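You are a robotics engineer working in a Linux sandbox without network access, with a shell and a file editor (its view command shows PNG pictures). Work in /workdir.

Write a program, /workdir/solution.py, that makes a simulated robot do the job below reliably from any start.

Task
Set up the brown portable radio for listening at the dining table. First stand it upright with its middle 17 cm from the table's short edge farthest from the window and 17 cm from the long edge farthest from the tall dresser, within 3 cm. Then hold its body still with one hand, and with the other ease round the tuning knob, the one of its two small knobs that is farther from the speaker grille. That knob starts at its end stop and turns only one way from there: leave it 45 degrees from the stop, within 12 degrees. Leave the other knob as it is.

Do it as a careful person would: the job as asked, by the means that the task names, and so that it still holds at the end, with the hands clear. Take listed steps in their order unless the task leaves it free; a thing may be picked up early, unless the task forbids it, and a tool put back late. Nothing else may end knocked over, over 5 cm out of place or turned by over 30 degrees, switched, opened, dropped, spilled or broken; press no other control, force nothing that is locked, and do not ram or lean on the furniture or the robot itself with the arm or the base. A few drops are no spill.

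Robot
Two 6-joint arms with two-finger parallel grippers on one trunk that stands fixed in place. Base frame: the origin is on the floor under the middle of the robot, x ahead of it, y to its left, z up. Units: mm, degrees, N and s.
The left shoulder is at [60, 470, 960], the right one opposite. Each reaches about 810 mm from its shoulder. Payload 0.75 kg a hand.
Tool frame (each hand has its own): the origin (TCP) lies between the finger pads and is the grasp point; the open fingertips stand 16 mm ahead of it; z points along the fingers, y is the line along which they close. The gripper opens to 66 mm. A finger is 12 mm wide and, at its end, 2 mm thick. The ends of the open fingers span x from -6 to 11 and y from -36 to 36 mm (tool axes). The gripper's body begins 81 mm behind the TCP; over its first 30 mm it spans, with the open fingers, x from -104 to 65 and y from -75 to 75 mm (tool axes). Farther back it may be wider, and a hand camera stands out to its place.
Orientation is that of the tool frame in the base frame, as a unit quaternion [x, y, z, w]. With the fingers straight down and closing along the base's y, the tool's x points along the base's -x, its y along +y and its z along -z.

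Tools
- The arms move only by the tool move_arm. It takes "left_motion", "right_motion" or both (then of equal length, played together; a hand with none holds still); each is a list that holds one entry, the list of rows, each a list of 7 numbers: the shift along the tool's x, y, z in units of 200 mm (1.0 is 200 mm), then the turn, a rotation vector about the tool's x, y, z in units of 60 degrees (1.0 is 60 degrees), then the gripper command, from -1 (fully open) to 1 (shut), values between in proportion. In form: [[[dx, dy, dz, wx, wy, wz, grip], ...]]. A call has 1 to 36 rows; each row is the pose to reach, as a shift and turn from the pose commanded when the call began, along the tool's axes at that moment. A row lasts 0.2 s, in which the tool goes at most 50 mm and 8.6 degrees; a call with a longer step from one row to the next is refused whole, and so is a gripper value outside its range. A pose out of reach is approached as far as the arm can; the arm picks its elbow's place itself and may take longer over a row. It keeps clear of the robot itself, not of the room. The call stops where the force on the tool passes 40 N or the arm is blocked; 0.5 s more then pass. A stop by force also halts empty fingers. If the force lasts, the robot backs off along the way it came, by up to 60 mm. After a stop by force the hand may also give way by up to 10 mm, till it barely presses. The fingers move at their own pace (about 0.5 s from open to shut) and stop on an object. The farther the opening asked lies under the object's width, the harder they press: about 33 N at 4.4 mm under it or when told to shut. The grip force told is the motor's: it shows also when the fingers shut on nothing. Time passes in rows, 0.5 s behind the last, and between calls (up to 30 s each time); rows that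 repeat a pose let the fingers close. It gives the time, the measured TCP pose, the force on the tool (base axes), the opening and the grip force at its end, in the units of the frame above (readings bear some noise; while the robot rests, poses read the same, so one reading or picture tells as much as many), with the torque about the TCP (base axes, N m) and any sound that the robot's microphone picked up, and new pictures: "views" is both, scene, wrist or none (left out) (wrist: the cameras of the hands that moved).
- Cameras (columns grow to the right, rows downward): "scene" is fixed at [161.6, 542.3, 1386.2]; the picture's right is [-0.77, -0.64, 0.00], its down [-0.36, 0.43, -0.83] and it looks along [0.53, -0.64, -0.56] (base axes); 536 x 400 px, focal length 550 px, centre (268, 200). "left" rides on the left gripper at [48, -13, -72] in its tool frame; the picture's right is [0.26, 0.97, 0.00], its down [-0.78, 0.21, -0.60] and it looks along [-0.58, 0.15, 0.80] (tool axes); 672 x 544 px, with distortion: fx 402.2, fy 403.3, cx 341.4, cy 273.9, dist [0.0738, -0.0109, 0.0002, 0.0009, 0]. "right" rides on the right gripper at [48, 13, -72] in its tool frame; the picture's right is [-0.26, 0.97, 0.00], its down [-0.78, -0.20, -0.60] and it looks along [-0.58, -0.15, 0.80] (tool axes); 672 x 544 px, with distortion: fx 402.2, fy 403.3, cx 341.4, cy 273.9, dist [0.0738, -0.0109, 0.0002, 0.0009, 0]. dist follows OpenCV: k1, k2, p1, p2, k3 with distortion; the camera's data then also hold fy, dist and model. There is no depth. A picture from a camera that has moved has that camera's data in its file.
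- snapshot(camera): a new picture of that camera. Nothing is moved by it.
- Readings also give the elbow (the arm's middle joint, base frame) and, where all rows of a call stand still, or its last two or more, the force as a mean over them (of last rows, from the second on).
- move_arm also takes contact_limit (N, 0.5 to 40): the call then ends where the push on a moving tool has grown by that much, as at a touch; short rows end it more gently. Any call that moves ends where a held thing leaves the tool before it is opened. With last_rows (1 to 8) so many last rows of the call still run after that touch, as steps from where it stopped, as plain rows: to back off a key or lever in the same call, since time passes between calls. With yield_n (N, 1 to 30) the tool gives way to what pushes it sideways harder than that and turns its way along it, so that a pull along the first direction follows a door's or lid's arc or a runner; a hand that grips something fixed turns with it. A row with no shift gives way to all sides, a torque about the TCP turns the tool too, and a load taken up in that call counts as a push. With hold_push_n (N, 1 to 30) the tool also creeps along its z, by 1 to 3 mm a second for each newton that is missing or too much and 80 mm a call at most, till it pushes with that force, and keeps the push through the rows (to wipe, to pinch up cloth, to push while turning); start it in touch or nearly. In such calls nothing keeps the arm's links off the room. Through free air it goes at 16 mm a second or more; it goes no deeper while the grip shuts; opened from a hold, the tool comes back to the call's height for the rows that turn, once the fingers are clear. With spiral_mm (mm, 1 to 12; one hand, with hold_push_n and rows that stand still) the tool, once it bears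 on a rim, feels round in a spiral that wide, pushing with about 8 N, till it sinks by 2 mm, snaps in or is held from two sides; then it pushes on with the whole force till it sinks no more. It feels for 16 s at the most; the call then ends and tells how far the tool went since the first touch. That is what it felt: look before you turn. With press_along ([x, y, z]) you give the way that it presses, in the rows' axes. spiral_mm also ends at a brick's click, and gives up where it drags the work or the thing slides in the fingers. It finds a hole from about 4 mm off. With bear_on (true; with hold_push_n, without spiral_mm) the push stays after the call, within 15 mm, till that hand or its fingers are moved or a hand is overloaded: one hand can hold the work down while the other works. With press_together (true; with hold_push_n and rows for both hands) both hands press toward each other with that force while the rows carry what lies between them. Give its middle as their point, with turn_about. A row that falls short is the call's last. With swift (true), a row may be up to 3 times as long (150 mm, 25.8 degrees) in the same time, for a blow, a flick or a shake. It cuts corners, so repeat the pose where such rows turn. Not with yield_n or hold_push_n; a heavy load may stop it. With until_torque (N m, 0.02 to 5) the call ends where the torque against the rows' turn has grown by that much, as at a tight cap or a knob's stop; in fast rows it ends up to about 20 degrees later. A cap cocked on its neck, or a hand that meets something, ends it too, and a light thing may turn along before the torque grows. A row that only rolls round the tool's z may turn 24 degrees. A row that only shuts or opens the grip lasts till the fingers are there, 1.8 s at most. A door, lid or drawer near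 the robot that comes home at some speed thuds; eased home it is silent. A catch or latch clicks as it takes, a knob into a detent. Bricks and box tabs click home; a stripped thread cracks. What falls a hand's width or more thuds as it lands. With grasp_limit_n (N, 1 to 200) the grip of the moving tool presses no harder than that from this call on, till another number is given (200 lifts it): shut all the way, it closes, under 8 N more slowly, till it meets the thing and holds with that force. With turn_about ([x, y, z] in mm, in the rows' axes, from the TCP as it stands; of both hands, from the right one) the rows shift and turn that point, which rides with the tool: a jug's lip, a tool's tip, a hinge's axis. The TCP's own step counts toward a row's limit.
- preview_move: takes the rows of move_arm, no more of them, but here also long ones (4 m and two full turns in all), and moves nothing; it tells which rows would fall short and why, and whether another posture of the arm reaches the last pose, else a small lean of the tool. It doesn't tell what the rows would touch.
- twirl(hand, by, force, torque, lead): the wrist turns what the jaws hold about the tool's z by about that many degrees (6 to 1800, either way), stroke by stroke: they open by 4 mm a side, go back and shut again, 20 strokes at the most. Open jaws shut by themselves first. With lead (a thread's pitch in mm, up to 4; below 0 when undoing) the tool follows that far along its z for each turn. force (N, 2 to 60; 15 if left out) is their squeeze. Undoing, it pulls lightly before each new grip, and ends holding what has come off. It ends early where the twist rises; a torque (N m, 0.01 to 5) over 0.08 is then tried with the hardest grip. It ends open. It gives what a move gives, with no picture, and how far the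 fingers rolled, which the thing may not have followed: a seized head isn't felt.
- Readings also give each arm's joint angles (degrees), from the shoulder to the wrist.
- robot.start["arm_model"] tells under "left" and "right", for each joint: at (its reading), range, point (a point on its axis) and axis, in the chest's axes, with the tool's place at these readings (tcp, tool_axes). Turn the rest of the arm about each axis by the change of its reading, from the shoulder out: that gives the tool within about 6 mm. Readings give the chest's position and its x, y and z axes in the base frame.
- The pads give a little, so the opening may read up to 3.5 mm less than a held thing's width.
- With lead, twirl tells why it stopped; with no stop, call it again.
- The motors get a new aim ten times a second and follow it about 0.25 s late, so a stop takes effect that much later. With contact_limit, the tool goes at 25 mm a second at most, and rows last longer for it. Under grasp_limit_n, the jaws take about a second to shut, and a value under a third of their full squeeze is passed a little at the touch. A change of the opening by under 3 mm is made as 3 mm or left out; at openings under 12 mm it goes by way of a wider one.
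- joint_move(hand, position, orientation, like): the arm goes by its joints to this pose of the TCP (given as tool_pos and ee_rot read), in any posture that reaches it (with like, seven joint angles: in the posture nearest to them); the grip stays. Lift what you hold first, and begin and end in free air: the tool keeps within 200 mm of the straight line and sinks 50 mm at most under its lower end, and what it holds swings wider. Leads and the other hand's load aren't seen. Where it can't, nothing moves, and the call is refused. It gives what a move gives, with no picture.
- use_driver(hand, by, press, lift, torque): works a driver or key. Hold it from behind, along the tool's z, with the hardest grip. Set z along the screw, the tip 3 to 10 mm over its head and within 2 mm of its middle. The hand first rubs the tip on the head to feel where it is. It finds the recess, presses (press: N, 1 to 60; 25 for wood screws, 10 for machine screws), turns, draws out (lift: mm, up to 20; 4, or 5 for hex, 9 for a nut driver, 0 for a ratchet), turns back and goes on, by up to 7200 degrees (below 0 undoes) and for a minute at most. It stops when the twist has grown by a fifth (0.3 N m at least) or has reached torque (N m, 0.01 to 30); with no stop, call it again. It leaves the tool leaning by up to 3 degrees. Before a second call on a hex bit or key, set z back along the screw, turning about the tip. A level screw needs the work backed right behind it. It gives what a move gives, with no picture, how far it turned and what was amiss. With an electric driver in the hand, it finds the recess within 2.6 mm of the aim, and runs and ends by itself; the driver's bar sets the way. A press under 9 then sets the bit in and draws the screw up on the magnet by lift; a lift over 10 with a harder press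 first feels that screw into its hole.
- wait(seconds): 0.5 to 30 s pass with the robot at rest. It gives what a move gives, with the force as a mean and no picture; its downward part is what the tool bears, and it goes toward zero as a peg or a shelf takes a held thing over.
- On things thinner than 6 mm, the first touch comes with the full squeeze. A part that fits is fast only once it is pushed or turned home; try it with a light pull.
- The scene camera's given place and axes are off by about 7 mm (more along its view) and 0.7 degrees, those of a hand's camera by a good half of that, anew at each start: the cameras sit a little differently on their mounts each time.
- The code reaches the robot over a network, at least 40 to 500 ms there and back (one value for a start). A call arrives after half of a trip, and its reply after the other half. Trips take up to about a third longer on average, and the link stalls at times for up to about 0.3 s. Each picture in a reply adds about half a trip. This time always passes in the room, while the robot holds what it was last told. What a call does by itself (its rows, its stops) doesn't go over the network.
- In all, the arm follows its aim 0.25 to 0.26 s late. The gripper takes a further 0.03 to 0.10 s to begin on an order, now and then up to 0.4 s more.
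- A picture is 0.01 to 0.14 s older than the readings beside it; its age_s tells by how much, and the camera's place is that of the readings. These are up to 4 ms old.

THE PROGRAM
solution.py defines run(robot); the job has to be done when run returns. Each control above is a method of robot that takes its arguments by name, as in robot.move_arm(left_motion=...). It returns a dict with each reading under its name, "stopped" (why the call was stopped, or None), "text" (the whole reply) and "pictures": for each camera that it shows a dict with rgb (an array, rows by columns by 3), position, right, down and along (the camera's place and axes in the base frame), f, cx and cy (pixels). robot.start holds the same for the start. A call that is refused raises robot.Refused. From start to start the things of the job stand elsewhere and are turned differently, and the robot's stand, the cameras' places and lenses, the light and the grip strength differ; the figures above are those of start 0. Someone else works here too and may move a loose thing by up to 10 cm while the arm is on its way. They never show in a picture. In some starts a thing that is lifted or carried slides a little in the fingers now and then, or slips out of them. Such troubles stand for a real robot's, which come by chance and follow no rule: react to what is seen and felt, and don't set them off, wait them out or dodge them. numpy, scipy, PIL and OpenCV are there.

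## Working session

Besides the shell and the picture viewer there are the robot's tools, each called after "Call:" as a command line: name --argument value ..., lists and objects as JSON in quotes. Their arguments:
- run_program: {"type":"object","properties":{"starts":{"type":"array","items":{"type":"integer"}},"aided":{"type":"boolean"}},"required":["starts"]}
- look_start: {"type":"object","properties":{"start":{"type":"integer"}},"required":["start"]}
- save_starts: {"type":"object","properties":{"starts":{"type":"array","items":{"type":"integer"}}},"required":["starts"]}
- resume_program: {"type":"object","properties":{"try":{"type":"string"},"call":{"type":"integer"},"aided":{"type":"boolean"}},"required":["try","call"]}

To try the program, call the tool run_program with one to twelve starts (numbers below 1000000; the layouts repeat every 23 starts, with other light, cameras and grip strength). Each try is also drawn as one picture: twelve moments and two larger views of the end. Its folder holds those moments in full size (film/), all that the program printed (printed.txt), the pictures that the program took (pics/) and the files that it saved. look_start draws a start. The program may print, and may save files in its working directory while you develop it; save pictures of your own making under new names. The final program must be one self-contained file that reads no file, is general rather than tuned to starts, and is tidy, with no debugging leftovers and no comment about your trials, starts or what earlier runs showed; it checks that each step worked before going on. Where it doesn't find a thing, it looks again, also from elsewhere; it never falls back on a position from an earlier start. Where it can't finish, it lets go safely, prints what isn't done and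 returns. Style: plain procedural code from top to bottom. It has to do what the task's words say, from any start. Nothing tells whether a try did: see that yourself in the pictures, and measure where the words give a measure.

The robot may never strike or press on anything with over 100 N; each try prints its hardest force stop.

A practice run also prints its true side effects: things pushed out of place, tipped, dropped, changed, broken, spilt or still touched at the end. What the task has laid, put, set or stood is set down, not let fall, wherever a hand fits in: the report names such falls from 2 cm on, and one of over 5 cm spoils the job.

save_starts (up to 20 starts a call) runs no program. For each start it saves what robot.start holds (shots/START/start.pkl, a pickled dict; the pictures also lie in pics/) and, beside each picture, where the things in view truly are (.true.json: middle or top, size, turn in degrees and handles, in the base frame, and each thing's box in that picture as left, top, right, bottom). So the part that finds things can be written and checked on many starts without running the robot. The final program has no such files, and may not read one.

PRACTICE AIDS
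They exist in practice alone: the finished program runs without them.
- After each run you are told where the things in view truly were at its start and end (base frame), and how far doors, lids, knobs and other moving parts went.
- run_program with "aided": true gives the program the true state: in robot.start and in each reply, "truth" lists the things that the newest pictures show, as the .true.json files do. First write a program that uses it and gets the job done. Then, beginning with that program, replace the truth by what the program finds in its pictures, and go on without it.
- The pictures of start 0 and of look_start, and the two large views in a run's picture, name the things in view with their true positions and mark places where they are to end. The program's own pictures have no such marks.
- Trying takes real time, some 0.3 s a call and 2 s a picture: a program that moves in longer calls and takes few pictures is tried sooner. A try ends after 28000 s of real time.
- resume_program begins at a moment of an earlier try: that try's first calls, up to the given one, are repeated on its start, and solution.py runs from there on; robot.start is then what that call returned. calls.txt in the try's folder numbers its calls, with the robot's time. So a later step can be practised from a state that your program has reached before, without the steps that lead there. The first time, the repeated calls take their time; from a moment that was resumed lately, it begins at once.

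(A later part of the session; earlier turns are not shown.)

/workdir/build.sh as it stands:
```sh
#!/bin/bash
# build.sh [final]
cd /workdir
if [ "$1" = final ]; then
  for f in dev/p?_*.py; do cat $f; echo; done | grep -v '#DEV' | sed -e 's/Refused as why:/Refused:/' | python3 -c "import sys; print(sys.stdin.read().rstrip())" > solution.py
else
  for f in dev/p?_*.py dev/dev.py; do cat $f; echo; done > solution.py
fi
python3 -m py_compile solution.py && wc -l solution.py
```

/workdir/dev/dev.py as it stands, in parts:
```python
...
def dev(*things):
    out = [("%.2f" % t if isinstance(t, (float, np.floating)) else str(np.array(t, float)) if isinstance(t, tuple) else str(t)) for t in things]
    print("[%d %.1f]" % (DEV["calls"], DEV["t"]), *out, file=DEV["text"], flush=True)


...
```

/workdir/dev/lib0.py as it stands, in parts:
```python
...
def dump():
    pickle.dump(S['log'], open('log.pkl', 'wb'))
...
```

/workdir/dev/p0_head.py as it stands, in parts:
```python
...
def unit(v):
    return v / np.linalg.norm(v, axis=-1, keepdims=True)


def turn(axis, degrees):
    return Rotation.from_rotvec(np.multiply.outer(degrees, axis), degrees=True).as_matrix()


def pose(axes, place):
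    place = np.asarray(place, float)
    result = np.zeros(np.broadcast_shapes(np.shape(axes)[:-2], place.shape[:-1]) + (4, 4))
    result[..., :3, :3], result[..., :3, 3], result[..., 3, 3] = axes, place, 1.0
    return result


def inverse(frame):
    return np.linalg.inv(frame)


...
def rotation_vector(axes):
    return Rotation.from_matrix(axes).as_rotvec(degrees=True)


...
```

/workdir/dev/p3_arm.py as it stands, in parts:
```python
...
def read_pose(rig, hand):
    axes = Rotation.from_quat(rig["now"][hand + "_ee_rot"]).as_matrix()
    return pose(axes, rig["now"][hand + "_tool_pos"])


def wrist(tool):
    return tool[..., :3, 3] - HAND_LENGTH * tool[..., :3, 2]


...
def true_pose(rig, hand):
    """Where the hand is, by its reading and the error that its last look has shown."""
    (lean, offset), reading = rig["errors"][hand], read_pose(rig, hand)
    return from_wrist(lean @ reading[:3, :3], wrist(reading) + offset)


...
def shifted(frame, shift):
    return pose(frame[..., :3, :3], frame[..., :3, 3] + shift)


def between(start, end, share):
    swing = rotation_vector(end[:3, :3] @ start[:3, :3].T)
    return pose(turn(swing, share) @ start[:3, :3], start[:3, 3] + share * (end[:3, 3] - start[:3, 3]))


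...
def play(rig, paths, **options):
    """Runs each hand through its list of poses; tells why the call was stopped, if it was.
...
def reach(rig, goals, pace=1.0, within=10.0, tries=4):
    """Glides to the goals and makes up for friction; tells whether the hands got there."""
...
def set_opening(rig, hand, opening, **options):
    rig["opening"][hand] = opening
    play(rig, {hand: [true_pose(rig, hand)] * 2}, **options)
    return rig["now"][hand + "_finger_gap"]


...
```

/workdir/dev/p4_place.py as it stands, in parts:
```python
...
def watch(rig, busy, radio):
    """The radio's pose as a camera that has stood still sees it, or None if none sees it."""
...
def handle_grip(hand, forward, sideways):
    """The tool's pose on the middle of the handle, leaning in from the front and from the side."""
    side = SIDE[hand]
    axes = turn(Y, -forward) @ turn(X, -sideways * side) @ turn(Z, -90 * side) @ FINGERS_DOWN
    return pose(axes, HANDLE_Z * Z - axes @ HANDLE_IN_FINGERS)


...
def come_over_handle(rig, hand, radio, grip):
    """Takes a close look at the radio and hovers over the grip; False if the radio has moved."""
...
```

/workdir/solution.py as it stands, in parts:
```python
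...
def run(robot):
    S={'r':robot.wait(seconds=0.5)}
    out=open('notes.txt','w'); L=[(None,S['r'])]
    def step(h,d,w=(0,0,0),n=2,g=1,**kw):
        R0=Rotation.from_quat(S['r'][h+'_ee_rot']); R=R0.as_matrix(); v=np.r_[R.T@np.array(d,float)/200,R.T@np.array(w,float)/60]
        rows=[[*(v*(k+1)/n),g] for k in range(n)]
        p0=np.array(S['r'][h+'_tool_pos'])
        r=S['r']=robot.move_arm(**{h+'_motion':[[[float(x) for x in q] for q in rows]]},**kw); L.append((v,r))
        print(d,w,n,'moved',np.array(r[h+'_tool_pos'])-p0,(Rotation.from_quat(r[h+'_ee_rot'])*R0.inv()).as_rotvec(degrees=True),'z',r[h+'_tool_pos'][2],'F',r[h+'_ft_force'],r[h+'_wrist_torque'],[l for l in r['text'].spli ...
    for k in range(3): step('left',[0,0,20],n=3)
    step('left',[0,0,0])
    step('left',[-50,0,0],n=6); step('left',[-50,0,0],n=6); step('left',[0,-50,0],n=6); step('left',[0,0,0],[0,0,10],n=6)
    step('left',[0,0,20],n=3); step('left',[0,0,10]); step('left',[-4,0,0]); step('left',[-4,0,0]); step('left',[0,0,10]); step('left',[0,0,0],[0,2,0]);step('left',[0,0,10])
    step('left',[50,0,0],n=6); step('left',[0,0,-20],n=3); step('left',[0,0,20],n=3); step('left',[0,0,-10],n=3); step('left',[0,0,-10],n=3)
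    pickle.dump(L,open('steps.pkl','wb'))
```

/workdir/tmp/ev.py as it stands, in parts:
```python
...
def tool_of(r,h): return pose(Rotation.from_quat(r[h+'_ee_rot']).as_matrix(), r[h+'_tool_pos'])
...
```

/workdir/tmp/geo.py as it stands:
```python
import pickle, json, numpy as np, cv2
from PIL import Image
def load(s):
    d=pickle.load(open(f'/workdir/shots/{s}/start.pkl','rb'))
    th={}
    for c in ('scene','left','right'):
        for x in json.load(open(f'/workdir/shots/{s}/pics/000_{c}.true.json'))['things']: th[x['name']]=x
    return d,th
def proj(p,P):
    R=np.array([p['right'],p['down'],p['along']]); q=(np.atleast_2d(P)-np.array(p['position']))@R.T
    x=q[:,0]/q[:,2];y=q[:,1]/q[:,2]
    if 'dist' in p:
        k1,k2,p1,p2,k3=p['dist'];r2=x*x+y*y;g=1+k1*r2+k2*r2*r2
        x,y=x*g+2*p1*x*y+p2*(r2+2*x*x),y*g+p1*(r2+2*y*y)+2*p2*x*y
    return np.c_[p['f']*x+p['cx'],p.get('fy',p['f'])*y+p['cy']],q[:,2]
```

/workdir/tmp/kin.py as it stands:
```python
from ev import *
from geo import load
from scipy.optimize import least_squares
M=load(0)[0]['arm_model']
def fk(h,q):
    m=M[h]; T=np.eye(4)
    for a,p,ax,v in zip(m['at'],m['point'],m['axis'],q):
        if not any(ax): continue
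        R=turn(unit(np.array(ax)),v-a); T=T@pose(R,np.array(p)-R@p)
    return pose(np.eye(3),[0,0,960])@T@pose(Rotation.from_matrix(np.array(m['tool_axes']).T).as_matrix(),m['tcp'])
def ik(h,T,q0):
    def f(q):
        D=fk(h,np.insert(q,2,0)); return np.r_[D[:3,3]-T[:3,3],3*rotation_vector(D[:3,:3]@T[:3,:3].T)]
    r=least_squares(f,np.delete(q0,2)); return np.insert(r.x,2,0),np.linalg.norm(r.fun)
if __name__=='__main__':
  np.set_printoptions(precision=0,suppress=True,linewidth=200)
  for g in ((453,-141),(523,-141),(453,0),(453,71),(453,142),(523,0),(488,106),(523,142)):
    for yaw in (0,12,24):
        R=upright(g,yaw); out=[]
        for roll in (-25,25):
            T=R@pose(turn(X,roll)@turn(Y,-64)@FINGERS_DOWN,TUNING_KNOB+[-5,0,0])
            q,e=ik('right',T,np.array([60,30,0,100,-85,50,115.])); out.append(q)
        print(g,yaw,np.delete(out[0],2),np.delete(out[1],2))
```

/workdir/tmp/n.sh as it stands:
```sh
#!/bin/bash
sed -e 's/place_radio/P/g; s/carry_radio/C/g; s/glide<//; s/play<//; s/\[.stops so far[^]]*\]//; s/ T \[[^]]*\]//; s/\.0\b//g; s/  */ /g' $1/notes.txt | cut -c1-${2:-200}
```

```bash
cd /workdir/tmp; cat > t7.py <<'E'
from kin import *
np.set_printoptions(precision=2,suppress=True,linewidth=220,floatmode='fixed')
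def jac(h,q):
    T=fk(h,q); J=[]
    for k in (0,1,3,4,5,6):
        d=np.array(q,float); d[k]+=1e-3; U=fk(h,d); J.append(np.r_[(U[:3,3]-T[:3,3])/1000,np.radians(rotation_vector(U[:3,:3]@T[:3,:3].T))]/np.radians(1e-3))
    return np.array(J).T
if __name__=='__main__':
  L=pickle.load(open('../runs/007_start4/steps.pkl','rb')); h='left'
  cmd=None
  for v,r in L:
    q=np.array(r[h+'_joint angles']); T=tool_of(r,h); q,_=ik(h,T,q); tau=-jac(h,q).T@np.r_[r[h+'_ft_force'],r[h+'_wrist_torque']]
    if cmd is None: cmd=T
    else: cmd=cmd@pose(Rotation.from_rotvec(v[3:]*60,degrees=True).as_matrix(),v[:3]*200)
    if r['stopped']: cmd=T
    qc,_=ik(h,cmd,q)
    print('tau',tau,'lag if accum',np.delete(qc-q,2),(cmd[:3,3]-T[:3,3]).round(),'STOP' if r['stopped'] else '')
  print(np.delete(q,2)); print(jac(h,q)[:3])
E
python3 t7.py
```

```text
tau [ 0.09  0.20 -2.35  0.36 -2.18  0.06] lag if accum [0.00 0.00 0.00 0.00 0.00 0.00] [0.00 0.00 0.00] 
tau [ -1.25  -8.48 -10.84   1.00  -5.47   0.04] lag if accum [-0.13 -1.13 -1.08  0.12  0.39  0.45] [ 3.00 -1.00 18.00] 
tau [ -1.62  -9.02 -10.06   0.81  -4.78   0.06] lag if accum [-0.17 -1.79 -0.90  0.19  0.29  0.36] [ 2.00 -0.00 24.00] 
tau [ -1.43 -10.00  -9.39   0.82  -3.86   0.05] lag if accum [-0.22 -2.13 -1.33  0.22  0.45  0.44] [ 2.00  0.00 30.00] 
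tau [-1.65 -9.80 -9.41  0.74 -3.95  0.05] lag if accum [-0.21 -2.11 -1.34  0.22  0.44  0.45] [ 2.00  0.00 30.00] 
tau [-2.66 -5.68 -9.12  0.24 -5.37 -0.08] lag if accum [0.00 0.00 0.00 0.00 0.00 0.00] [0.00 0.00 0.00] STOP
tau [ 1.23  2.07  6.19 -0.39  3.77  0.02] lag if accum [ 0.67 -0.72  1.13 -0.33  0.22  0.79] [-8.00 -1.00 -1.00] 
tau [ 2.59  1.60 -4.08  0.93 -3.73 -0.08] lag if accum [ 1.60  1.35  0.68  0.63 -0.00  0.25] [-15.00 -11.00 -17.00] 
tau [ 4.81  8.52  7.79  0.66  2.95 -0.04] lag if accum [ 1.64  0.57  2.09  0.86 -0.61  0.33] [-18.00  -9.00 -18.00] 
tau [ 0.75 -6.30 -9.68  0.81 -5.21 -0.00] lag if accum [ 0.87 -0.21  0.03  0.87 -0.16  0.28] [-8.00 -8.00  3.00] 
tau [ -1.05  -8.50 -10.25   0.34  -4.99   0.04] lag if accum [ 0.23 -1.10  0.13  0.74 -0.38  0.33] [-3.00 -4.00 11.00] 
tau [ 0.48 -3.23  0.44  0.19  1.45  0.00] lag if accum [ 0.31 -1.76  0.75  0.89 -0.46  0.02] [-5.00 -3.00 14.00] 
tau [ 0.49 -3.53  2.58  0.17  3.35  0.06] lag if accum [ 0.26 -2.38  0.91  0.87 -0.34  0.10] [-5.00 -2.00 19.00] 
tau [ 0.01 -9.96 -7.83  0.53 -2.20  0.04] lag if accum [ 0.20 -2.74 -0.25  0.97  0.02  0.00] [-3.00 -4.00 29.00] 
tau [-0.84 -9.32 -9.57  0.73 -3.98  0.09] lag if accum [ 0.11 -1.63 -0.38  0.95  0.19  0.03] [-2.00 -3.00 19.00] 
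tau [-0.87 -9.62 -8.85  0.65 -3.26  0.12] lag if accum [ 0.17 -1.82 -0.70  0.74  0.44  0.40] [-3.00 -3.00 23.00] 
tau [ -1.84 -10.47 -12.14   0.55  -7.57   0.02] lag if accum [ 0.24 -0.96  0.42  0.85 -0.42  0.08] [-4.00 -4.00  9.00] 
tau [-0.58 -6.47 -6.54  0.31 -3.55 -0.02] lag if accum [0.00 0.00 0.00 0.00 0.00 0.00] [0.00 0.00 0.00] STOP
tau [ 0.30 -3.13 -1.68  0.28 -0.07 -0.03] lag if accum [0.00 0.00 0.00 0.00 0.00 0.00] [0.00 0.00 0.00] STOP
tau [ 0.91 -2.99  0.24  0.42  1.86  0.00] lag if accum [-0.01 -0.52 -0.41  0.07 -0.09 -0.18] [ 1.00 -1.00  8.00] 
tau [ 0.49 -2.46  0.48  0.36  1.75  0.04] lag if accum [ 0.01 -0.66 -0.15  0.17 -0.21 -0.03] [ 1.00 -1.00  8.00] 
[ 38.76  44.58  42.84   9.32  77.76 -45.10]
[[-0.40 -0.00 -0.14 -0.12 -0.15  0.00]
 [-0.45  0.00  0.11 -0.15  0.12 -0.00]
 [ 0.00 -0.60 -0.35  0.03 -0.05  0.00]]
```

```bash
cd /workdir; python3 - <<'E'
s=open('solution.py').read()
a=s.index("    for k in range(3): step('left',[0,0,20]"); b=s.index("    pickle.dump")
s=s[:a]+'''    for k in range(5): step('left',[0,0,20],n=4)
    for k in range(2): step('left',[0,0,-20],n=4); step('left',[0,0,20],n=4)
    for k in range(2): step('left',[0,0,-4]); step('left',[0,0,4])
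    for k in range(3): step('left',[-12,9,0],n=8)
    for k in range(2): step('left',[12,-9,0],n=8); step('left',[-12,9,0],n=8)
    for k in range(2): step('left',[-18,-24,0],n=8); step('left',[18,24,0],n=8)
    for k in range(2): step('left',[0,0,5],[-1,-1,0]); step('left',[0,0,-5],[1,1,0])
    for k in range(3): step('left',[0,0,-20],n=4)
'''+s[b:]
s=s.replace("[l for l in r['text'].split('\\n') if not l.startswith(('t:','left','right','chest'))] or ''","r['stopped'] or ''")
open('solution.py','w').write(s)
E
```

```text
(no output)
```

Call:
resume_program --try "005_start4" --call 18 --aided true

```text
start 4: the program ran to its end; ended at 67 s after 32 calls; force stops 2, the hardest at 40 N; side effects: radio is still touched; picture: runs/008_start4/film.png
truly, at the start (base frame, mm): radio middle [531.0, 116.0, 856.0], turned -90.0 degrees; dining table top [1061.0, 283.0, 760.0], turned -135.0 degrees; radio tuning knob middle [480.0, 17.0, 816.0], turned to 0.0 degrees (shut 0.0, open 270.0); radio volume knob middle [480.0, 64.0, 816.0], turned to 0.0 degrees (shut 0.0, open 270.0)
truly, at the end (base frame, mm): radio middle [509.0, 138.0, 857.0], turned -92.0 degrees; radio tuning knob middle [453.0, 40.0, 819.0], turned to 0.0 degrees (shut 0.0, open 270.0); radio volume knob middle [454.0, 87.0, 819.0], turned to 0.0 degrees (shut 0.0, open 270.0); cordless phone middle [783.0, -146.0, 773.0], turned -95.0 degrees
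truly, parts that move: radio tuning knob turns from 0 (shut) to 270 (open) degrees: 0 at the start, 0 to 0 on the way, 0 at the end; radio volume knob turns from 0 (shut) to 270 (open) degrees: 0 at the start, 0 to 0 on the way, 0 at the end
```

```bash
cd /workdir; cat $(ls -d runs/0* | tail -1)/notes.txt | cut -c1-170
```

```text
[0, 0, 20] (0, 0, 0) 4 moved [-3.1  0.8  2. ] [ 1.2  1.2 -0.3] z 945.5 F [-22.8, 14.7, -14.4] [-0.24, -0.4, 0.11] 
[0, 0, 20] (0, 0, 0) 4 moved [ 0.  -0.2 13.2] [ 0.4  0.6 -0.1] z 958.7 F [-18.9, 11.1, -16.0] [-0.24, -0.37, 0.06] 
[0, 0, 20] (0, 0, 0) 4 moved [-0.2  0.  15.3] [0.2 0.3 0. ] z 974.0 F [-15.9, 9.0, -17.8] [-0.21, -0.34, 0.07] 
[0, 0, 20] (0, 0, 0) 4 moved [ 0.8  0.7 18.9] [0. 0. 0.] z 992.9 F [-15.5, 9.8, -19.1] [-0.26, -0.38, 0.08] 
[0, 0, 20] (0, 0, 0) 4 moved [-0.2  0.5 22.4] [-0.1 -0.   0.2] z 1015.3 F [-18.5, 10.6, -19.9] [-0.27, -0.34, 0.1] 
[0, 0, -20] (0, 0, 0) 4 moved [  2.7   0.  -14.5] [ 0.  -0.5  0.2] z 1000.8 F [11.4, -8.2, -3.5] [0.42, 0.1, -0.08] 
[0, 0, 20] (0, 0, 0) 4 moved [-2.2 -0.1 16.1] [-0.1  0.3 -0.2] z 1016.9 F [-19.2, 11.8, -19.4] [-0.25, -0.35, 0.07] 
[0, 0, -20] (0, 0, 0) 4 moved [  1.8   0.3 -15.3] [ 0.2 -0.2  0.2] z 1001.6 F [10.9, -6.9, -3.8] [0.33, 0.24, -0.04] 
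[0, 0, 20] (0, 0, 0) 4 moved [-1.6 -0.1 18.1] [-0.1  0.1 -0.2] z 1019.7 F [-22.7, 14.4, -20.5] [-0.24, -0.35, 0.07] 
[0, 0, -4] (0, 0, 0) 2 moved [ 0.9 -0.3  0.8] [-0.1 -0.2  0.1] z 1020.5 F [8.6, -5.7, -2.0] [0.22, 0.26, -0.11] 
[0, 0, 4] (0, 0, 0) 2 moved [-0.6  0.2 -0.3] [ 0.   0.1 -0.1] z 1020.2 F [-15.3, 8.0, -17.0] [-0.24, -0.32, 0.1] 
[0, 0, -4] (0, 0, 0) 2 moved [ 0.2 -0.1 -0.1] [-0.1 -0.1  0.1] z 1020.1 F [2.9, -2.3, -5.8] [0.28, 0.26, -0.12] 
[0, 0, 4] (0, 0, 0) 2 moved [-0.2  0.1 -0.1] [ 0.1  0.1 -0.1] z 1020.0 F [-14.0, 8.6, -16.9] [-0.25, -0.34, 0.08] 
[-12, 9, 0] (0, 0, 0) 8 moved [ -7.1   6.9 -35.4] [2.6 3.1 0.1] z 984.6 F [-20.3, 12.5, -14.8] [-0.22, -0.34, 0.11] stopped in row 7 (left hand): the force on the tool pa
[-12, 9, 0] (0, 0, 0) 8 moved [-11.7   9.2 -39.9] [ 2.7  3.4 -0.2] z 944.7 F [-11.8, 5.9, -7.1] [-0.15, -0.38, 0.14] stopped in row 8 (left hand): the force on the tool p
[-12, 9, 0] (0, 0, 0) 8 moved [-10.9   0.8  -0.8] [-0.8  0.1 -0.2] z 943.9 F [21.6, -17.1, 3.5] [0.19, 0.14, -0.07] 
[12, -9, 0] (0, 0, 0) 8 moved [9.3 1.  0.7] [1.  0.1 0. ] z 944.6 F [-24.3, 15.8, -9.3] [-0.19, -0.15, 0.06] 
[-12, 9, 0] (0, 0, 0) 8 moved [-9.1  0.7 -0.7] [-0.9 -0.4  0. ] z 943.9 F [21.2, -15.6, 5.2] [0.24, 0.15, -0.14] 
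[12, -9, 0] (0, 0, 0) 8 moved [10.5  0.3  1.1] [ 1.   0.1 -0.1] z 945.0 F [-24.2, 16.6, -8.9] [-0.22, -0.15, 0.01] 
[-12, 9, 0] (0, 0, 0) 8 moved [-9.5  0.7 -1.2] [-0.9 -0.2  0. ] z 943.8 F [20.5, -15.5, 3.8] [0.22, 0.17, -0.13] 
[-18, -24, 0] (0, 0, 0) 8 moved [-4.3 -2.8  1.9] [ 1.2 -0.7  1.6] z 945.7 F [21.1, -1.0, 6.8] [0.06, 0.38, -0.1] 
[18, 24, 0] (0, 0, 0) 8 moved [-0.6  3.6 -0.6] [-0.6  0.7 -1.8] z 945.1 F [-17.7, 7.7, -8.2] [0.06, -0.41, 0.1] 
[-18, -24, 0] (0, 0, 0) 8 moved [ 0.4 -2.3 -0.3] [ 0.6 -0.5  1.9] z 944.8 F [5.1, 9.7, 2.5] [0.03, 0.36, -0.15] 
[18, 24, 0] (0, 0, 0) 8 moved [-0.2  1.5 -0.4] [-0.8  0.7 -1.8] z 944.4 F [-20.2, 9.3, -8.7] [-0.01, -0.33, 0.14] 
[0, 0, 5] [-1, -1, 0] 2 moved [ 2.7 -0.6 -0.9] [-0.9 -0.5  0.1] z 943.5 F [16.5, -12.1, 2.2] [0.34, 0.26, -0.01] 
[0, 0, -5] [1, 1, 0] 2 moved [-0.9  1.9  0.2] [ 0.6  0.4 -0. ] z 943.7 F [-18.0, 10.2, -10.0] [-0.29, -0.31, 0.01] 
[0, 0, 5] [-1, -1, 0] 2 moved [ 0.9 -0.4  0. ] [-0.2 -0.2  0. ] z 943.7 F [11.0, -8.3, 1.8] [0.37, 0.4, -0.19] 
[0, 0, -5] [1, 1, 0] 2 moved [-0.3  0.1 -0.1] [0.1 0.1 0.1] z 943.6 F [-8.1, 4.1, -4.0] [-0.29, -0.34, 0.0] 
[0, 0, -20] (0, 0, 0) 4 moved [4.8 0.  0.3] [-1.  -1.5  0.5] z 943.9 F [10.4, -4.5, 15.5] [0.22, 0.44, -0.14] 
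[0, 0, -20] (0, 0, 0) 4 moved [ 4.2 -0.5 -1.1] [-1.4 -1.9  0.1] z 942.8 F [8.1, -3.1, 24.8] [0.05, 0.35, -0.17] 
[0, 0, -20] (0, 0, 0) 4 moved [ -0.5  -1.4 -13.1] [-0.8 -0.4  0. ] z 929.7 F [4.2, -0.2, 26.5] [0.0, 0.3, -0.13] 
```

```bash
cd /workdir; ./build.sh; cat >> solution.py <<'E'


def plan_carry(radio, goal):
    return "left", handle_grip("left", 30, 30), goal

REC = []
def raw(rig, hand, D, n):
    t = true_pose(rig, hand)
    play(rig, {hand: [between(t, D @ t, (k + 1) / n) for k in range(n)]})
    r = rig["now"]; a = wrist(read_pose(rig, hand)) - SHOULDER[hand]; u = unit(a * [1, 1, 0]); F = np.array(r[hand + "_ft_force"])
    REC.append((inverse(t) @ D @ t, {k: v for k, v in r.items() if k != "pictures"}))
    dev("X reach", np.linalg.norm(a), "z", r[hand + "_tool_pos"][2], "Fr,t,z", np.array([F @ u, F @ np.cross(Z, u), F[2]]), "|F|", np.linalg.norm(F), r["stopped"] or "")
    return a, F

def about(point, axis, deg):
    R = turn(axis, deg); return pose(R, point - R @ point)

def carry_radio(rig, radio, goal):
    hand, grip, end = plan_carry(radio, goal)
    assert come_over_handle(rig, hand, radio, grip)
    reach(rig, {hand: radio @ grip}, 0.25, 3, 3)
    set_opening(rig, hand, 0.0)
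    z0 = true_pose(rig, hand)[2, 3]
    a, F = raw(rig, hand, np.eye(4), 1)
    while true_pose(rig, hand)[2, 3] < z0 + 45:
        u = unit(a * [1, 1, 0])
        a, F = raw(rig, hand, shifted(about(SHOULDER[hand], np.cross(u, Z), 0.8), 0.1 * (F @ u + 5) * u), 2)
    watch(rig, hand, shifted(radio, 45 * Z))
    u = unit(a * [1, 1, 0])
    def radial(d, n): 
        raw(rig, hand, pose(np.eye(3), d * u + Z * np.clip(z0 + 45 - true_pose(rig, hand)[2, 3], -5, 5) * 0.5), n)
        return rig["now"]["stopped"]
    for k in range(4):
        if radial(30, 5) or radial(30, 5) or radial(-30, 5): break
        if k == 1:
            raw(rig, hand, about(SHOULDER[hand], Z, 5), 5); raw(rig, hand, about(SHOULDER[hand], Z, -5), 5)
    for k in range(4): radial(-30, 3)
    watch(rig, hand, shifted(radio, 45 * Z))
    pickle.dump(REC, open("steps.pkl", "wb"))
    raise SystemExit
E
```

```text
803 solution.py
```

Call:
run_program --starts '[3]' --aided true

```text
start 3: the program ran to its end; ended at 45 s after 43 calls; force stops 1, the hardest at 40 N; side effects: radio is still touched; picture: runs/009_start3/film.png
truly, at the start (base frame, mm): radio middle [477.0, 182.0, 856.0], turned -90.0 degrees; dining table top [1096.0, 318.0, 760.0], turned -135.0 degrees; radio tuning knob middle [426.0, 84.0, 816.0], turned to 0.0 degrees (shut 0.0, open 270.0); radio volume knob middle [426.0, 130.0, 816.0], turned to 0.0 degrees (shut 0.0, open 270.0)
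truly, at the end (base frame, mm): radio middle [437.0, 195.0, 880.0], turned -101.0 degrees; radio tuning knob middle [382.0, 96.0, 846.0], turned to 0.0 degrees (shut 0.0, open 270.0); radio volume knob middle [391.0, 141.0, 836.0], turned to 0.0 degrees (shut 0.0, open 270.0)
truly, parts that move: radio tuning knob turns from 0 (shut) to 270 (open) degrees: 0 at the start, 0 to 0 on the way, 0 at the end; radio volume knob turns from 0 (shut) to 270 (open) degrees: 0 at the start, 0 to 0 on the way, 0 at the end
```

```bash
cd /workdir; tmp/n.sh $(ls -d runs/0* | tail -1) | grep -E ' X |watch|survey|set_open' 
```

```text
[7 4] survey [471.9 172.9] -2.55 goal [475.3 98.5] corner yaw -48.09 off [-3.4 74.3]
[15 14.9] watch right sure 66 0.76 0.73 seen off [ 1.6 1.9 -3.4] [-0.4 0.4 0.3]
[19 20.1] set_opening<C left n=2 at [471.1 170.9 945.6] err [-0.5 0.6 -0.8] [0.2 0.2 0.1] F [0.8, 0.6, 2.2] gap 8.80 28.80 q [30, 14, 103, 32, 30, -90] 
[20 20.9] X reach 420.35 z 947.60 Fr,t,z [-0.9 0.3 2.6] |F| 2.76 
[21 21.8] X reach 420.76 z 947.70 Fr,t,z [-6.2 0.3 -2.7] |F| 6.72 
[22 22.8] X reach 421.02 z 947.70 Fr,t,z [ 6.9 1.2 -2.1] |F| 7.33 
[23 23.8] X reach 421.21 z 947.80 Fr,t,z [ 1.5 0.2 -8.1] |F| 8.24 
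[24 24.8] X reach 421.15 z 948.10 Fr,t,z [13.7 2.3 -8.4] |F| 16.23 
[25 25.8] X reach 420.90 z 948.20 Fr,t,z [ 3.8 0.5 -14.6] |F| 15.09 
[26 26.8] X reach 421.40 z 948.20 Fr,t,z [ 13.9 -0.4 -16.2] |F| 21.33 
[27 27.7] X reach 422.88 z 950.50 Fr,t,z [ 3.1 0.8 -21.2] |F| 21.44 
[28 28.7] X reach 422.72 z 957.40 Fr,t,z [ 4.3 -0.2 -22.8] |F| 23.20 
[29 29.7] X reach 423.48 z 964.70 Fr,t,z [ 9.9 -0.5 -19. ] |F| 21.43 
[30 30.7] X reach 424.62 z 970.70 Fr,t,z [ 4.2 -1.5 -21.7] |F| 22.16 
[31 31.7] X reach 424.62 z 979.90 Fr,t,z [ 14.2 -0.1 -14.6] |F| 20.34 
[32 32.6] X reach 425.77 z 983.90 Fr,t,z [ 4.5 -0.3 -21.8] |F| 22.25 
[33 33.6] X reach 427.95 z 991.10 Fr,t,z [ 6.3 -1. -20. ] |F| 21.00 
[34 34.6] X reach 428.02 z 997.60 Fr,t,z [ 9.4 -0.5 -17.5] |F| 19.87 
[35 34.6] watch right sure 62 0.65 0.55 seen off [ 53. 37.7 -42.3] [-3. -3.7 3.4]
[36 36.5] X reach 453.08 z 1021.80 Fr,t,z [-19. -0.5 -14.1] |F| 23.68 
[37 38.1] X reach 481.80 z 1019.60 Fr,t,z [-20.3 -1.5 -14.1] |F| 24.76 
[38 39.9] X reach 457.02 z 966.00 Fr,t,z [-16.6 0.1 -11.2] |F| 20.01 stopped in row 5 (left hand): the force on the tool passed its limit at 40 N (the readings are from after the stop); the commanded 
[39 41.1] X reach 433.82 z 967.20 Fr,t,z [19.1 -3.6 -2.6] |F| 19.66 
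[40 42.4] X reach 406.56 z 971.10 Fr,t,z [18.7 -3.4 -1.8] |F| 19.08 
[41 43.6] X reach 379.93 z 969.30 Fr,t,z [18.3 -2.4 -5.6] |F| 19.28 
[42 44.8] X reach 354.60 z 968.10 Fr,t,z [19.3 0.7 -9.5] |F| 21.54 
[43 44.8] watch right UNSURE 25 0.40 0.35 seen off [-11.1 -11.7 -58.5] [ -2.6 -1.8 -11.3]
```

```bash
cd /workdir; cat > solution.py <<'E'
import numpy as np, pickle
from scipy.spatial.transform import Rotation
np.set_printoptions(precision=1,suppress=True)
def run(robot):
    S={'r':robot.wait(seconds=0.5)}
    out=open('notes.txt','w'); L=[(None,S['r'])]
    u=np.array([417,-288,0.]); u/=np.linalg.norm(u)
    def step(h,d,w=(0,0,0),n=2,g=1,**kw):
        R0=Rotation.from_quat(S['r'][h+'_ee_rot']); R=R0.as_matrix(); v=np.r_[R.T@np.array(d,float)/200,R.T@np.array(w,float)/60]
        rows=[[*(v*(k+1)/n),g] for k in range(n)]
        p0=np.array(S['r'][h+'_tool_pos'])
        r=S['r']=robot.move_arm(**{h+'_motion':[[[float(x) for x in q] for q in rows]]},**kw); L.append((v,r))
        F=np.array(r[h+'_ft_force']); m=np.array(r[h+'_tool_pos'])-p0
        print(np.array([d@u,d[2]]),n,'moved',np.array([m@u,m[2]]),'z',r[h+'_tool_pos'][2],'Fr,z',np.array([F@u,F[2]]),r[h+'_wrist_torque'],r[h+'_joint angles'],(r['stopped'] or '')[:20],file=out)
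        return r['stopped']
    for k in range(26):
        if step('left',-3*u): break
    pickle.dump(L,open('steps.pkl','wb'))
E
```

```text
(no output)
```

Call:
resume_program --try "009_start3" --call 37 --aided true

```text
start 3: the program ran to its end; ended at 48 s after 10 calls; force stops 1, the hardest at 40 N; side effects: radio is still touched; picture: runs/010_start3/film.png
truly, at the start (base frame, mm): radio middle [477.0, 182.0, 856.0], turned -90.0 degrees; dining table top [1096.0, 318.0, 760.0], turned -135.0 degrees; radio tuning knob middle [426.0, 84.0, 816.0], turned to 0.0 degrees (shut 0.0, open 270.0); radio volume knob middle [426.0, 130.0, 816.0], turned to 0.0 degrees (shut 0.0, open 270.0)
truly, at the end (base frame, mm): radio middle [516.0, 148.0, 879.0], turned -94.0 degrees; dining table top [1096.0, 318.0, 760.0], turned -135.0 degrees; radio tuning knob middle [459.0, 48.0, 850.0], turned to 0.0 degrees (shut 0.0, open 270.0); radio volume knob middle [462.0, 94.0, 844.0], turned to 0.0 degrees (shut 0.0, open 270.0); cordless phone middle [800.0, -93.0, 773.0], turned -95.0 degrees
truly, parts that move: radio tuning knob turns from 0 (shut) to 270 (open) degrees: 0 at the start, 0 to 0 on the way, 0 at the end; radio volume knob turns from 0 (shut) to 270 (open) degrees: 0 at the start, 0 to 0 on the way, 0 at the end
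```

```bash
cd /workdir; cat $(ls -d runs/0* | tail -1)/notes.txt | cut -c1-170; tmp/n.sh runs/009_start3 250 | grep -E '^\[(2[0-9]|3[0-9]|4[0-3]) ' | grep -v ' X ' | sed -e 's/.* at /at /'
```

```text
[-3. -0.] 2 moved [-0.1 -0.1] z 1019.5 Fr,z [-3.8 -8.8] [-0.02, -0.03, 0.09] [30.1, 17.9, 0.0, 85.9, 27.0, 34.1, -85.4] 
[-3. -0.] 2 moved [-2.8 -5.6] z 1013.9 Fr,z [ 8.9 -4.8] [0.26, 0.43, -0.21] [30.1, 17.9, 0.0, 86.7, 27.2, 34.0, -85.7] 
[-3. -0.] 2 moved [-2.8 -6.2] z 1007.7 Fr,z [16.  -7.1] [0.21, 0.4, -0.21] [30.1, 17.9, 0.0, 87.7, 27.4, 33.8, -85.9] 
[-3. -0.] 2 moved [-2.4 -5.2] z 1002.5 Fr,z [18.6 -8.4] [0.2, 0.44, -0.25] [30.0, 17.9, 0.0, 88.4, 27.8, 33.6, -86.4] 
[-3. -0.] 2 moved [-1.6 -4. ] z 998.5 Fr,z [22.3 -9.3] [0.2, 0.44, -0.24] [30.0, 17.9, 0.0, 89.0, 27.8, 33.4, -86.4] 
[-3. -0.] 2 moved [-2.6 -5. ] z 993.5 Fr,z [ 27.4 -11.9] [0.22, 0.43, -0.24] [30.0, 17.9, 0.0, 89.8, 28.0, 33.2, -86.6] 
[-3. -0.] 2 moved [-2.9 -5.6] z 987.9 Fr,z [ 30.5 -13.7] [0.21, 0.4, -0.22] [30.0, 17.9, 0.0, 90.7, 28.5, 32.9, -87.2] 
[-3. -0.] 2 moved [-2.4 -5.3] z 982.6 Fr,z [ 35.8 -15.3] [0.17, 0.41, -0.22] [29.9, 17.9, 0.0, 91.5, 28.8, 32.6, -87.6] 
[-3. -0.] 2 moved [-3.3 -9.2] z 973.4 Fr,z [-1.9 -6.5] [-0.26, -0.15, 0.2] [30.0, 18.3, 0.0, 92.3, 28.7, 32.7, -87.8] stopped in row 2 (le
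at [471.1 170.9 945.6] err [ 0. -0. 0.] [-0. 0. 0.1] F [-0.6, 0.7, 2.6] gap 8.80 28.90 q [30, 14, 103, 32, 30, -90] 
at [470.9 171. 945.7] err [-0.7 0.3 -7. ] [ 0.5 0.8 -0.2] F [-5.2, 3.3, -2.7] gap 8.80 29.10 q [30, 14, 103, 32, 30, -90] 
at [470.9 171. 945.7] err [ 0. 0. -7.] [0.5 0.7 0.1] F [6.6, -2.4, -2.1] gap 8.80 28.70 q [30, 14, 103, 32, 30, -90] 
at [470.9 171. 945.8] err [-1.2 0.7 -6.9] [0.5 0.7 0. ] F [1.4, -0.6, -8.1] gap 8.80 29.40 q [30, 14, 103, 31, 30, -90] 
at [470.7 171. 946.1] err [-0.9 0.4 -6.8] [0.4 0.7 0. ] F [13, -4.9, -8.4] gap 8.80 28.80 q [30, 14, 103, 31, 30, -90] 
at [470.5 171. 946.2] err [-1.9 1. -6.9] [0.5 0.6 0. ] F [3.5, -1.5, -14.6] gap 8.80 28.80 q [30, 14, 103, 30, 30, -89] 
at [470.1 170.4 946.2] err [-1.3 -0.1 -7.1] [ 0.5 0.8 -0.2] F [11.8, -7.3, -16.2] gap 8.80 28.50 q [30, 14, 103, 31, 30, -90] 
at [471.2 169.9 948.5] err [-0.7 0.5 -4.7] [ 0.5 0.3 -0.3] F [3.1, -0.9, -21.2] gap 8.80 29.20 q [30, 14, 103, 30, 30, -90] 
at [470.9 169.7 955.5] err [-1. 0.3 -0. ] [-0.1 0.1 0.2] F [3.6, -2.3, -22.8] gap 8.80 29.20 q [30, 13, 103, 30, 30, -89] 
at [471.6 169.6 962.9] err [-0.2 0.4 0.3] [-0. 0. -0.1] F [8.3, -5.4, -19] gap 8.80 28.80 q [30, 12, 103, 30, 31, -89] 
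at [472.1 168.9 969. ] err [-0.7 -0.1 -1. ] [ 0.1 0.2 -0.1] F [2.9, -3.4, -21.7] gap 8.80 29.70 q [30, 12, 102, 30, 31, -89] 
at [472.4 168.2 978.4] err [-0.3 -0.3 2.3] [-0.4 -0.3 0. ] F [12.2, -7.2, -14.6] gap 8.80 28.90 q [30, 11, 102, 31, 30, -90] 
at [473.9 169.2 982.5] err [ 0.1 1.8 -3. ] [0.5 0.2 0.1] F [3.7, -2.5, -21.8] gap 8.80 29.00 q [30, 10, 102, 30, 30, -89] 
at [475.2 167.4 989.8] err [ 0.8 -1.5 0.2] [-0.2 0.1 -0.1] F [5, -4, -20] gap 8.80 28.80 q [30, 10, 101, 30, 31, -89] 
at [474.8 167.3 996.3] err [-1. 0.3 -0.6] [-0.2 0.3 0.1] F [7.9, -5.1, -17.5] gap 8.80 28.50 q [30, 9, 101, 30, 31, -89] 
[35 34.6] truth [487, 164, 904] -4.00 11 785.00 [0, 0]
[35 34.6] watch right sure 62 0.65 0.55 seen off [ 53. 37.7 -42.3] [-3. -3.7 3.4]
at [ 497.5 153.1 1020.9] err [-3.3 0.8 27.1] [-1.5 -2.7 -0.1] F [-16.7, 9.1, -14.1] gap 8.80 29.00 q [30, 12, 94, 29, 32, -88] 
at [ 524.8 137.1 1018.7] err [ 1.4 -1. 0.3] [ 0.2 0.2 -0.1] F [-18.3, 8.9, -14.1] gap 8.80 29.50 q [30, 18, 86, 27, 34, -86] 
at 40 N (the readings are 
at [480.9 156.8 965.5] err [ 2.8 -8.6 -1.3] [-0.6 -0.4 -0.4] F [14.6, -12.9, -2.6] gap 8.80 28.80 q [31, 14, 100, 31, 30, -90] 
at [454.2 172.5 969.4] err [-0.7 0.7 1.4] [ 0.3 -0.3 -0.4] F [14.3, -12.5, -1.8] gap 8.80 28.70 q [31, 8, 107, 32, 29, -92] 
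at [429.2 190. 967.6] err [ 1. 2.4 -4.3] [ 0.8 -0. -0.3] F [14.5, -11.4, -5.6] gap 8.80 29.10 q [31, 4, 114, 33, 28, -94] 
at [404.2 206.2 966.4] err [ 0.9 1.2 -3.7] [0.3 0.7 0.5] F [17, -9.2, -9.5] gap 8.80 29.00 q [31, -1, 120, 34, 27, -94] 
[43 44.8] truth [437, 195, 880] -11.00 24 751.00 [0, 0]
[43 44.8] watch right UNSURE 25 0.40 0.35 seen off [-11.1 -11.7 -58.5] [ -2.6 -1.8 -11.3]
```

```bash
cd /workdir/tmp; cat > t8.py <<'E'
from t7 import *
np.set_printoptions(precision=1,suppress=True,linewidth=220,floatmode='fixed')
h='left'
for run,sl in (('009_start3',slice(0,17)),('010_start3',slice(0,20)),('008_start4',slice(0,9))):
  print(run)
  for v,r in pickle.load(open(f'../runs/{run}/steps.pkl','rb'))[sl]:
    q=np.array(r[h+'_joint angles']); J=jac(h,q); Jv=J[:3]; F=np.array(r[h+'_ft_force']); Tq=np.array(r[h+'_wrist_torque'])
    T=fk(h,q); w=-0.2*T[:3,2]; Jw=Jv+np.cross(J[3:].T,w).T
    A=np.linalg.solve(Jv[:,:3],Jv@Jv.T@F); B=Jw[:,:3].T@F; C=Jv[:,:3].T@F+J[3:,:3].T@Tq
    W=np.array([0,0,-1.])
    print(q[[1,3]],'ls',A,'wrist',B,'tcp',C,'per N', (10*np.linalg.solve(Jv[:,:3],Jv@Jv.T@W))[1:],(10*Jw[:,1:3].T@W),(10*Jv[:,1:3].T@W))
E
python3 t8.py
```

```text
009_start3
[ 13.7 103.3] ls [-0.1 -1.3 -0.8] wrist [-0.1 -1.2 -0.6] tcp [-0.1 -1.4 -0.8] per N [4.9 4.3] [4.0 2.7] [5.1 3.8]
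[ 13.6 103.2] ls [0.3 1.2 3.4] wrist [-0.1  0.2  1.6] tcp [-0.1  1.1  2.4] per N [4.9 4.3] [4.0 2.7] [5.1 3.8]
[ 13.6 103.2] ls [-1.2  1.2 -1.7] wrist [-0.5  1.8 -0.4] tcp [-1.0  1.1 -1.1] per N [4.9 4.3] [4.0 2.7] [5.1 3.8]
[ 13.6 103.2] ls [-0.2  4.0  2.9] wrist [-0.1  3.4  2.0] tcp [-0.4  3.7  2.2] per N [4.9 4.3] [4.0 2.7] [5.1 3.8]
[ 13.6 103.2] ls [-2.2  4.5 -1.6] wrist [-0.9  5.3  0.4] tcp [-1.8  4.3 -0.6] per N [4.9 4.3] [4.0 2.7] [5.1 3.8]
[ 13.6 103.2] ls [-0.4  7.3  4.9] wrist [-0.2  6.3  3.4] tcp [-0.5  7.5  4.5] per N [4.9 4.3] [4.0 2.7] [5.1 3.8]
[ 13.6 103.2] ls [-0.7  8.3  1.9] wrist [0.2 8.4 2.5] tcp [-0.5  8.3  2.4] per N [4.9 4.3] [4.0 2.7] [5.1 3.8]
[ 13.5 102.8] ls [-0.5 10.6  8.0] wrist [-0.3  8.9  5.3] tcp [-0.8 10.6  7.1] per N [4.9 4.4] [4.0 2.7] [5.1 3.8]
[ 12.8 102.7] ls [-0.0 11.4  8.5] wrist [0.1 9.7 5.6] tcp [-0.3 11.4  7.3] per N [4.9 4.4] [4.0 2.7] [5.1 3.9]
[ 12.1 102.6] ls [-0.3  9.7  4.9] wrist [0.2 9.0 3.9] tcp [-0.3  9.9  4.8] per N [4.9 4.5] [3.9 2.7] [5.1 3.9]
[ 11.6 102.3] ls [ 0.7 10.9  8.3] wrist [0.6 9.2 5.4] tcp [ 0.4 10.9  7.2] per N [4.9 4.5] [3.9 2.7] [5.1 4.0]
[ 10.6 102.3] ls [-0.9  8.0  1.8] wrist [0.0 8.1 2.4] tcp [-0.4  8.2  2.5] per N [4.9 4.6] [3.9 2.8] [5.1 4.0]
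[ 10.4 101.9] ls [ 0.0 11.0  8.5] wrist [0.1 9.3 5.5] tcp [-0.2 11.2  7.5] per N [4.9 4.6] [3.9 2.8] [5.2 4.0]
[ 10.0 101.4] ls [ 0.2 10.3  7.2] wrist [0.4 8.9 4.9] tcp [ 0.2 10.6  6.6] per N [5.0 4.7] [3.9 2.8] [5.2 4.1]
[  9.3 101.3] ls [-0.3  9.3  5.2] wrist [0.2 8.5 3.9] tcp [0.0 9.9 5.3] per N [5.0 4.7] [3.9 2.8] [5.2 4.1]
[11.8 94.3] ls [ 1.8  5.5 12.7] wrist [0.2 2.0 5.6] tcp [ 1.1  6.3 10.0] per N [5.2 4.9] [4.1 2.9] [5.5 4.3]
[17.8 86.0] ls [ 2.4  5.8 13.1] wrist [0.7 2.2 5.6] tcp [ 1.7  6.7 10.1] per N [5.5 5.0] [4.4 2.9] [5.8 4.3]
010_start3
[17.9 85.9] ls [ 1.6  6.2 13.1] wrist [0.1 2.6 5.7] tcp [ 1.0  7.0 10.1] per N [5.5 5.0] [4.4 2.9] [5.8 4.3]
[17.9 85.9] ls [0.9 4.5 5.6] wrist [0.4 3.1 2.8] tcp [0.7 4.8 4.5] per N [5.5 5.0] [4.4 2.9] [5.8 4.3]
[17.9 86.7] ls [-0.9  3.4 -0.3] wrist [-0.3  3.8  0.7] tcp [-0.6  3.7  0.6] per N [5.5 5.0] [4.4 2.9] [5.7 4.3]
[17.9 87.7] ls [-0.9  5.2 -1.4] wrist [0.1 6.1 0.8] tcp [-0.4  5.3 -0.1] per N [5.5 4.9] [4.4 2.9] [5.7 4.2]
[17.9 88.4] ls [-0.7  6.0 -1.7] wrist [0.4 7.1 0.9] tcp [-0.2  6.1 -0.2] per N [5.4 4.9] [4.4 2.9] [5.7 4.2]
[17.9 89.0] ls [-1.7  6.7 -2.6] wrist [-0.2  8.1  0.7] tcp [-1.2  6.6 -0.7] per N [5.4 4.9] [4.4 2.9] [5.7 4.2]
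[17.9 89.8] ls [-1.9  8.3 -3.1] wrist [-0.1 10.0  0.9] tcp [-1.3  8.1 -1.0] per N [5.4 4.8] [4.3 2.9] [5.6 4.2]
[17.9 90.7] ls [-2.0  9.3 -3.4] wrist [ 0.1 11.2  1.0] tcp [-1.3  9.0 -1.2] per N [5.4 4.8] [4.3 2.8] [5.6 4.1]
[17.9 91.5] ls [-1.9 10.2 -4.6] wrist [ 0.4 12.6  0.8] tcp [-1.1  9.8 -2.0] per N [5.4 4.7] [4.3 2.8] [5.6 4.1]
[18.3 92.3] ls [0.5 3.4 3.7] wrist [0.2 2.5 2.0] tcp [0.2 3.3 2.9] per N [5.3 4.7] [4.3 2.8] [5.6 4.0]
008_start4
[35.5 64.3] ls [-0.2 -1.2  3.7] wrist [-0.7 -2.3  0.2] tcp [-0.1 -0.2  2.4] per N [5.7 4.4] [5.2 3.0] [6.0 3.7]
[35.9 62.7] ls [ 1.4  6.5 16.6] wrist [-0.1  3.1  5.5] tcp [ 1.2  8.5 10.9] per N [5.7 4.3] [5.2 3.0] [5.9 3.7]
[35.9 59.9] ls [ 1.6  7.3 15.1] wrist [0.4 4.5 5.4] tcp [ 1.6  9.1 10.0] per N [5.7 4.3] [5.2 3.0] [5.9 3.7]
[35.9 56.8] ls [ 1.5  8.2 14.4] wrist [0.5 5.8 5.6] tcp [1.5 9.9 9.7] per N [5.6 4.4] [5.2 3.0] [5.9 3.7]
[36.0 53.1] ls [ 0.8  8.5 14.9] wrist [-0.0  6.1  5.6] tcp [ 0.9 10.3  9.8] per N [5.6 4.4] [5.2 3.0] [5.9 3.7]
[36.1 48.7] ls [ 1.6  7.8 16.2] wrist [0.5 5.4 5.4] tcp [ 1.6 10.2 10.1] per N [5.6 4.4] [5.2 3.0] [5.9 3.7]
[36.0 51.7] ls [-0.3  3.8 -3.4] wrist [0.5 4.9 1.2] tcp [-0.1  3.0 -0.7] per N [5.6 4.4] [5.2 3.0] [6.0 3.7]
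[36.1 48.4] ls [ 1.2  7.3 16.4] wrist [0.1 4.8 5.1] tcp [ 1.3  9.8 10.1] per N [5.6 4.4] [5.2 3.0] [5.9 3.7]
[36.0 51.5] ls [-0.8  3.9 -2.8] wrist [0.0 4.8 1.3] tcp [-0.6  3.2 -0.4] per N [5.6 4.4] [5.2 3.0] [5.9 3.7]
```

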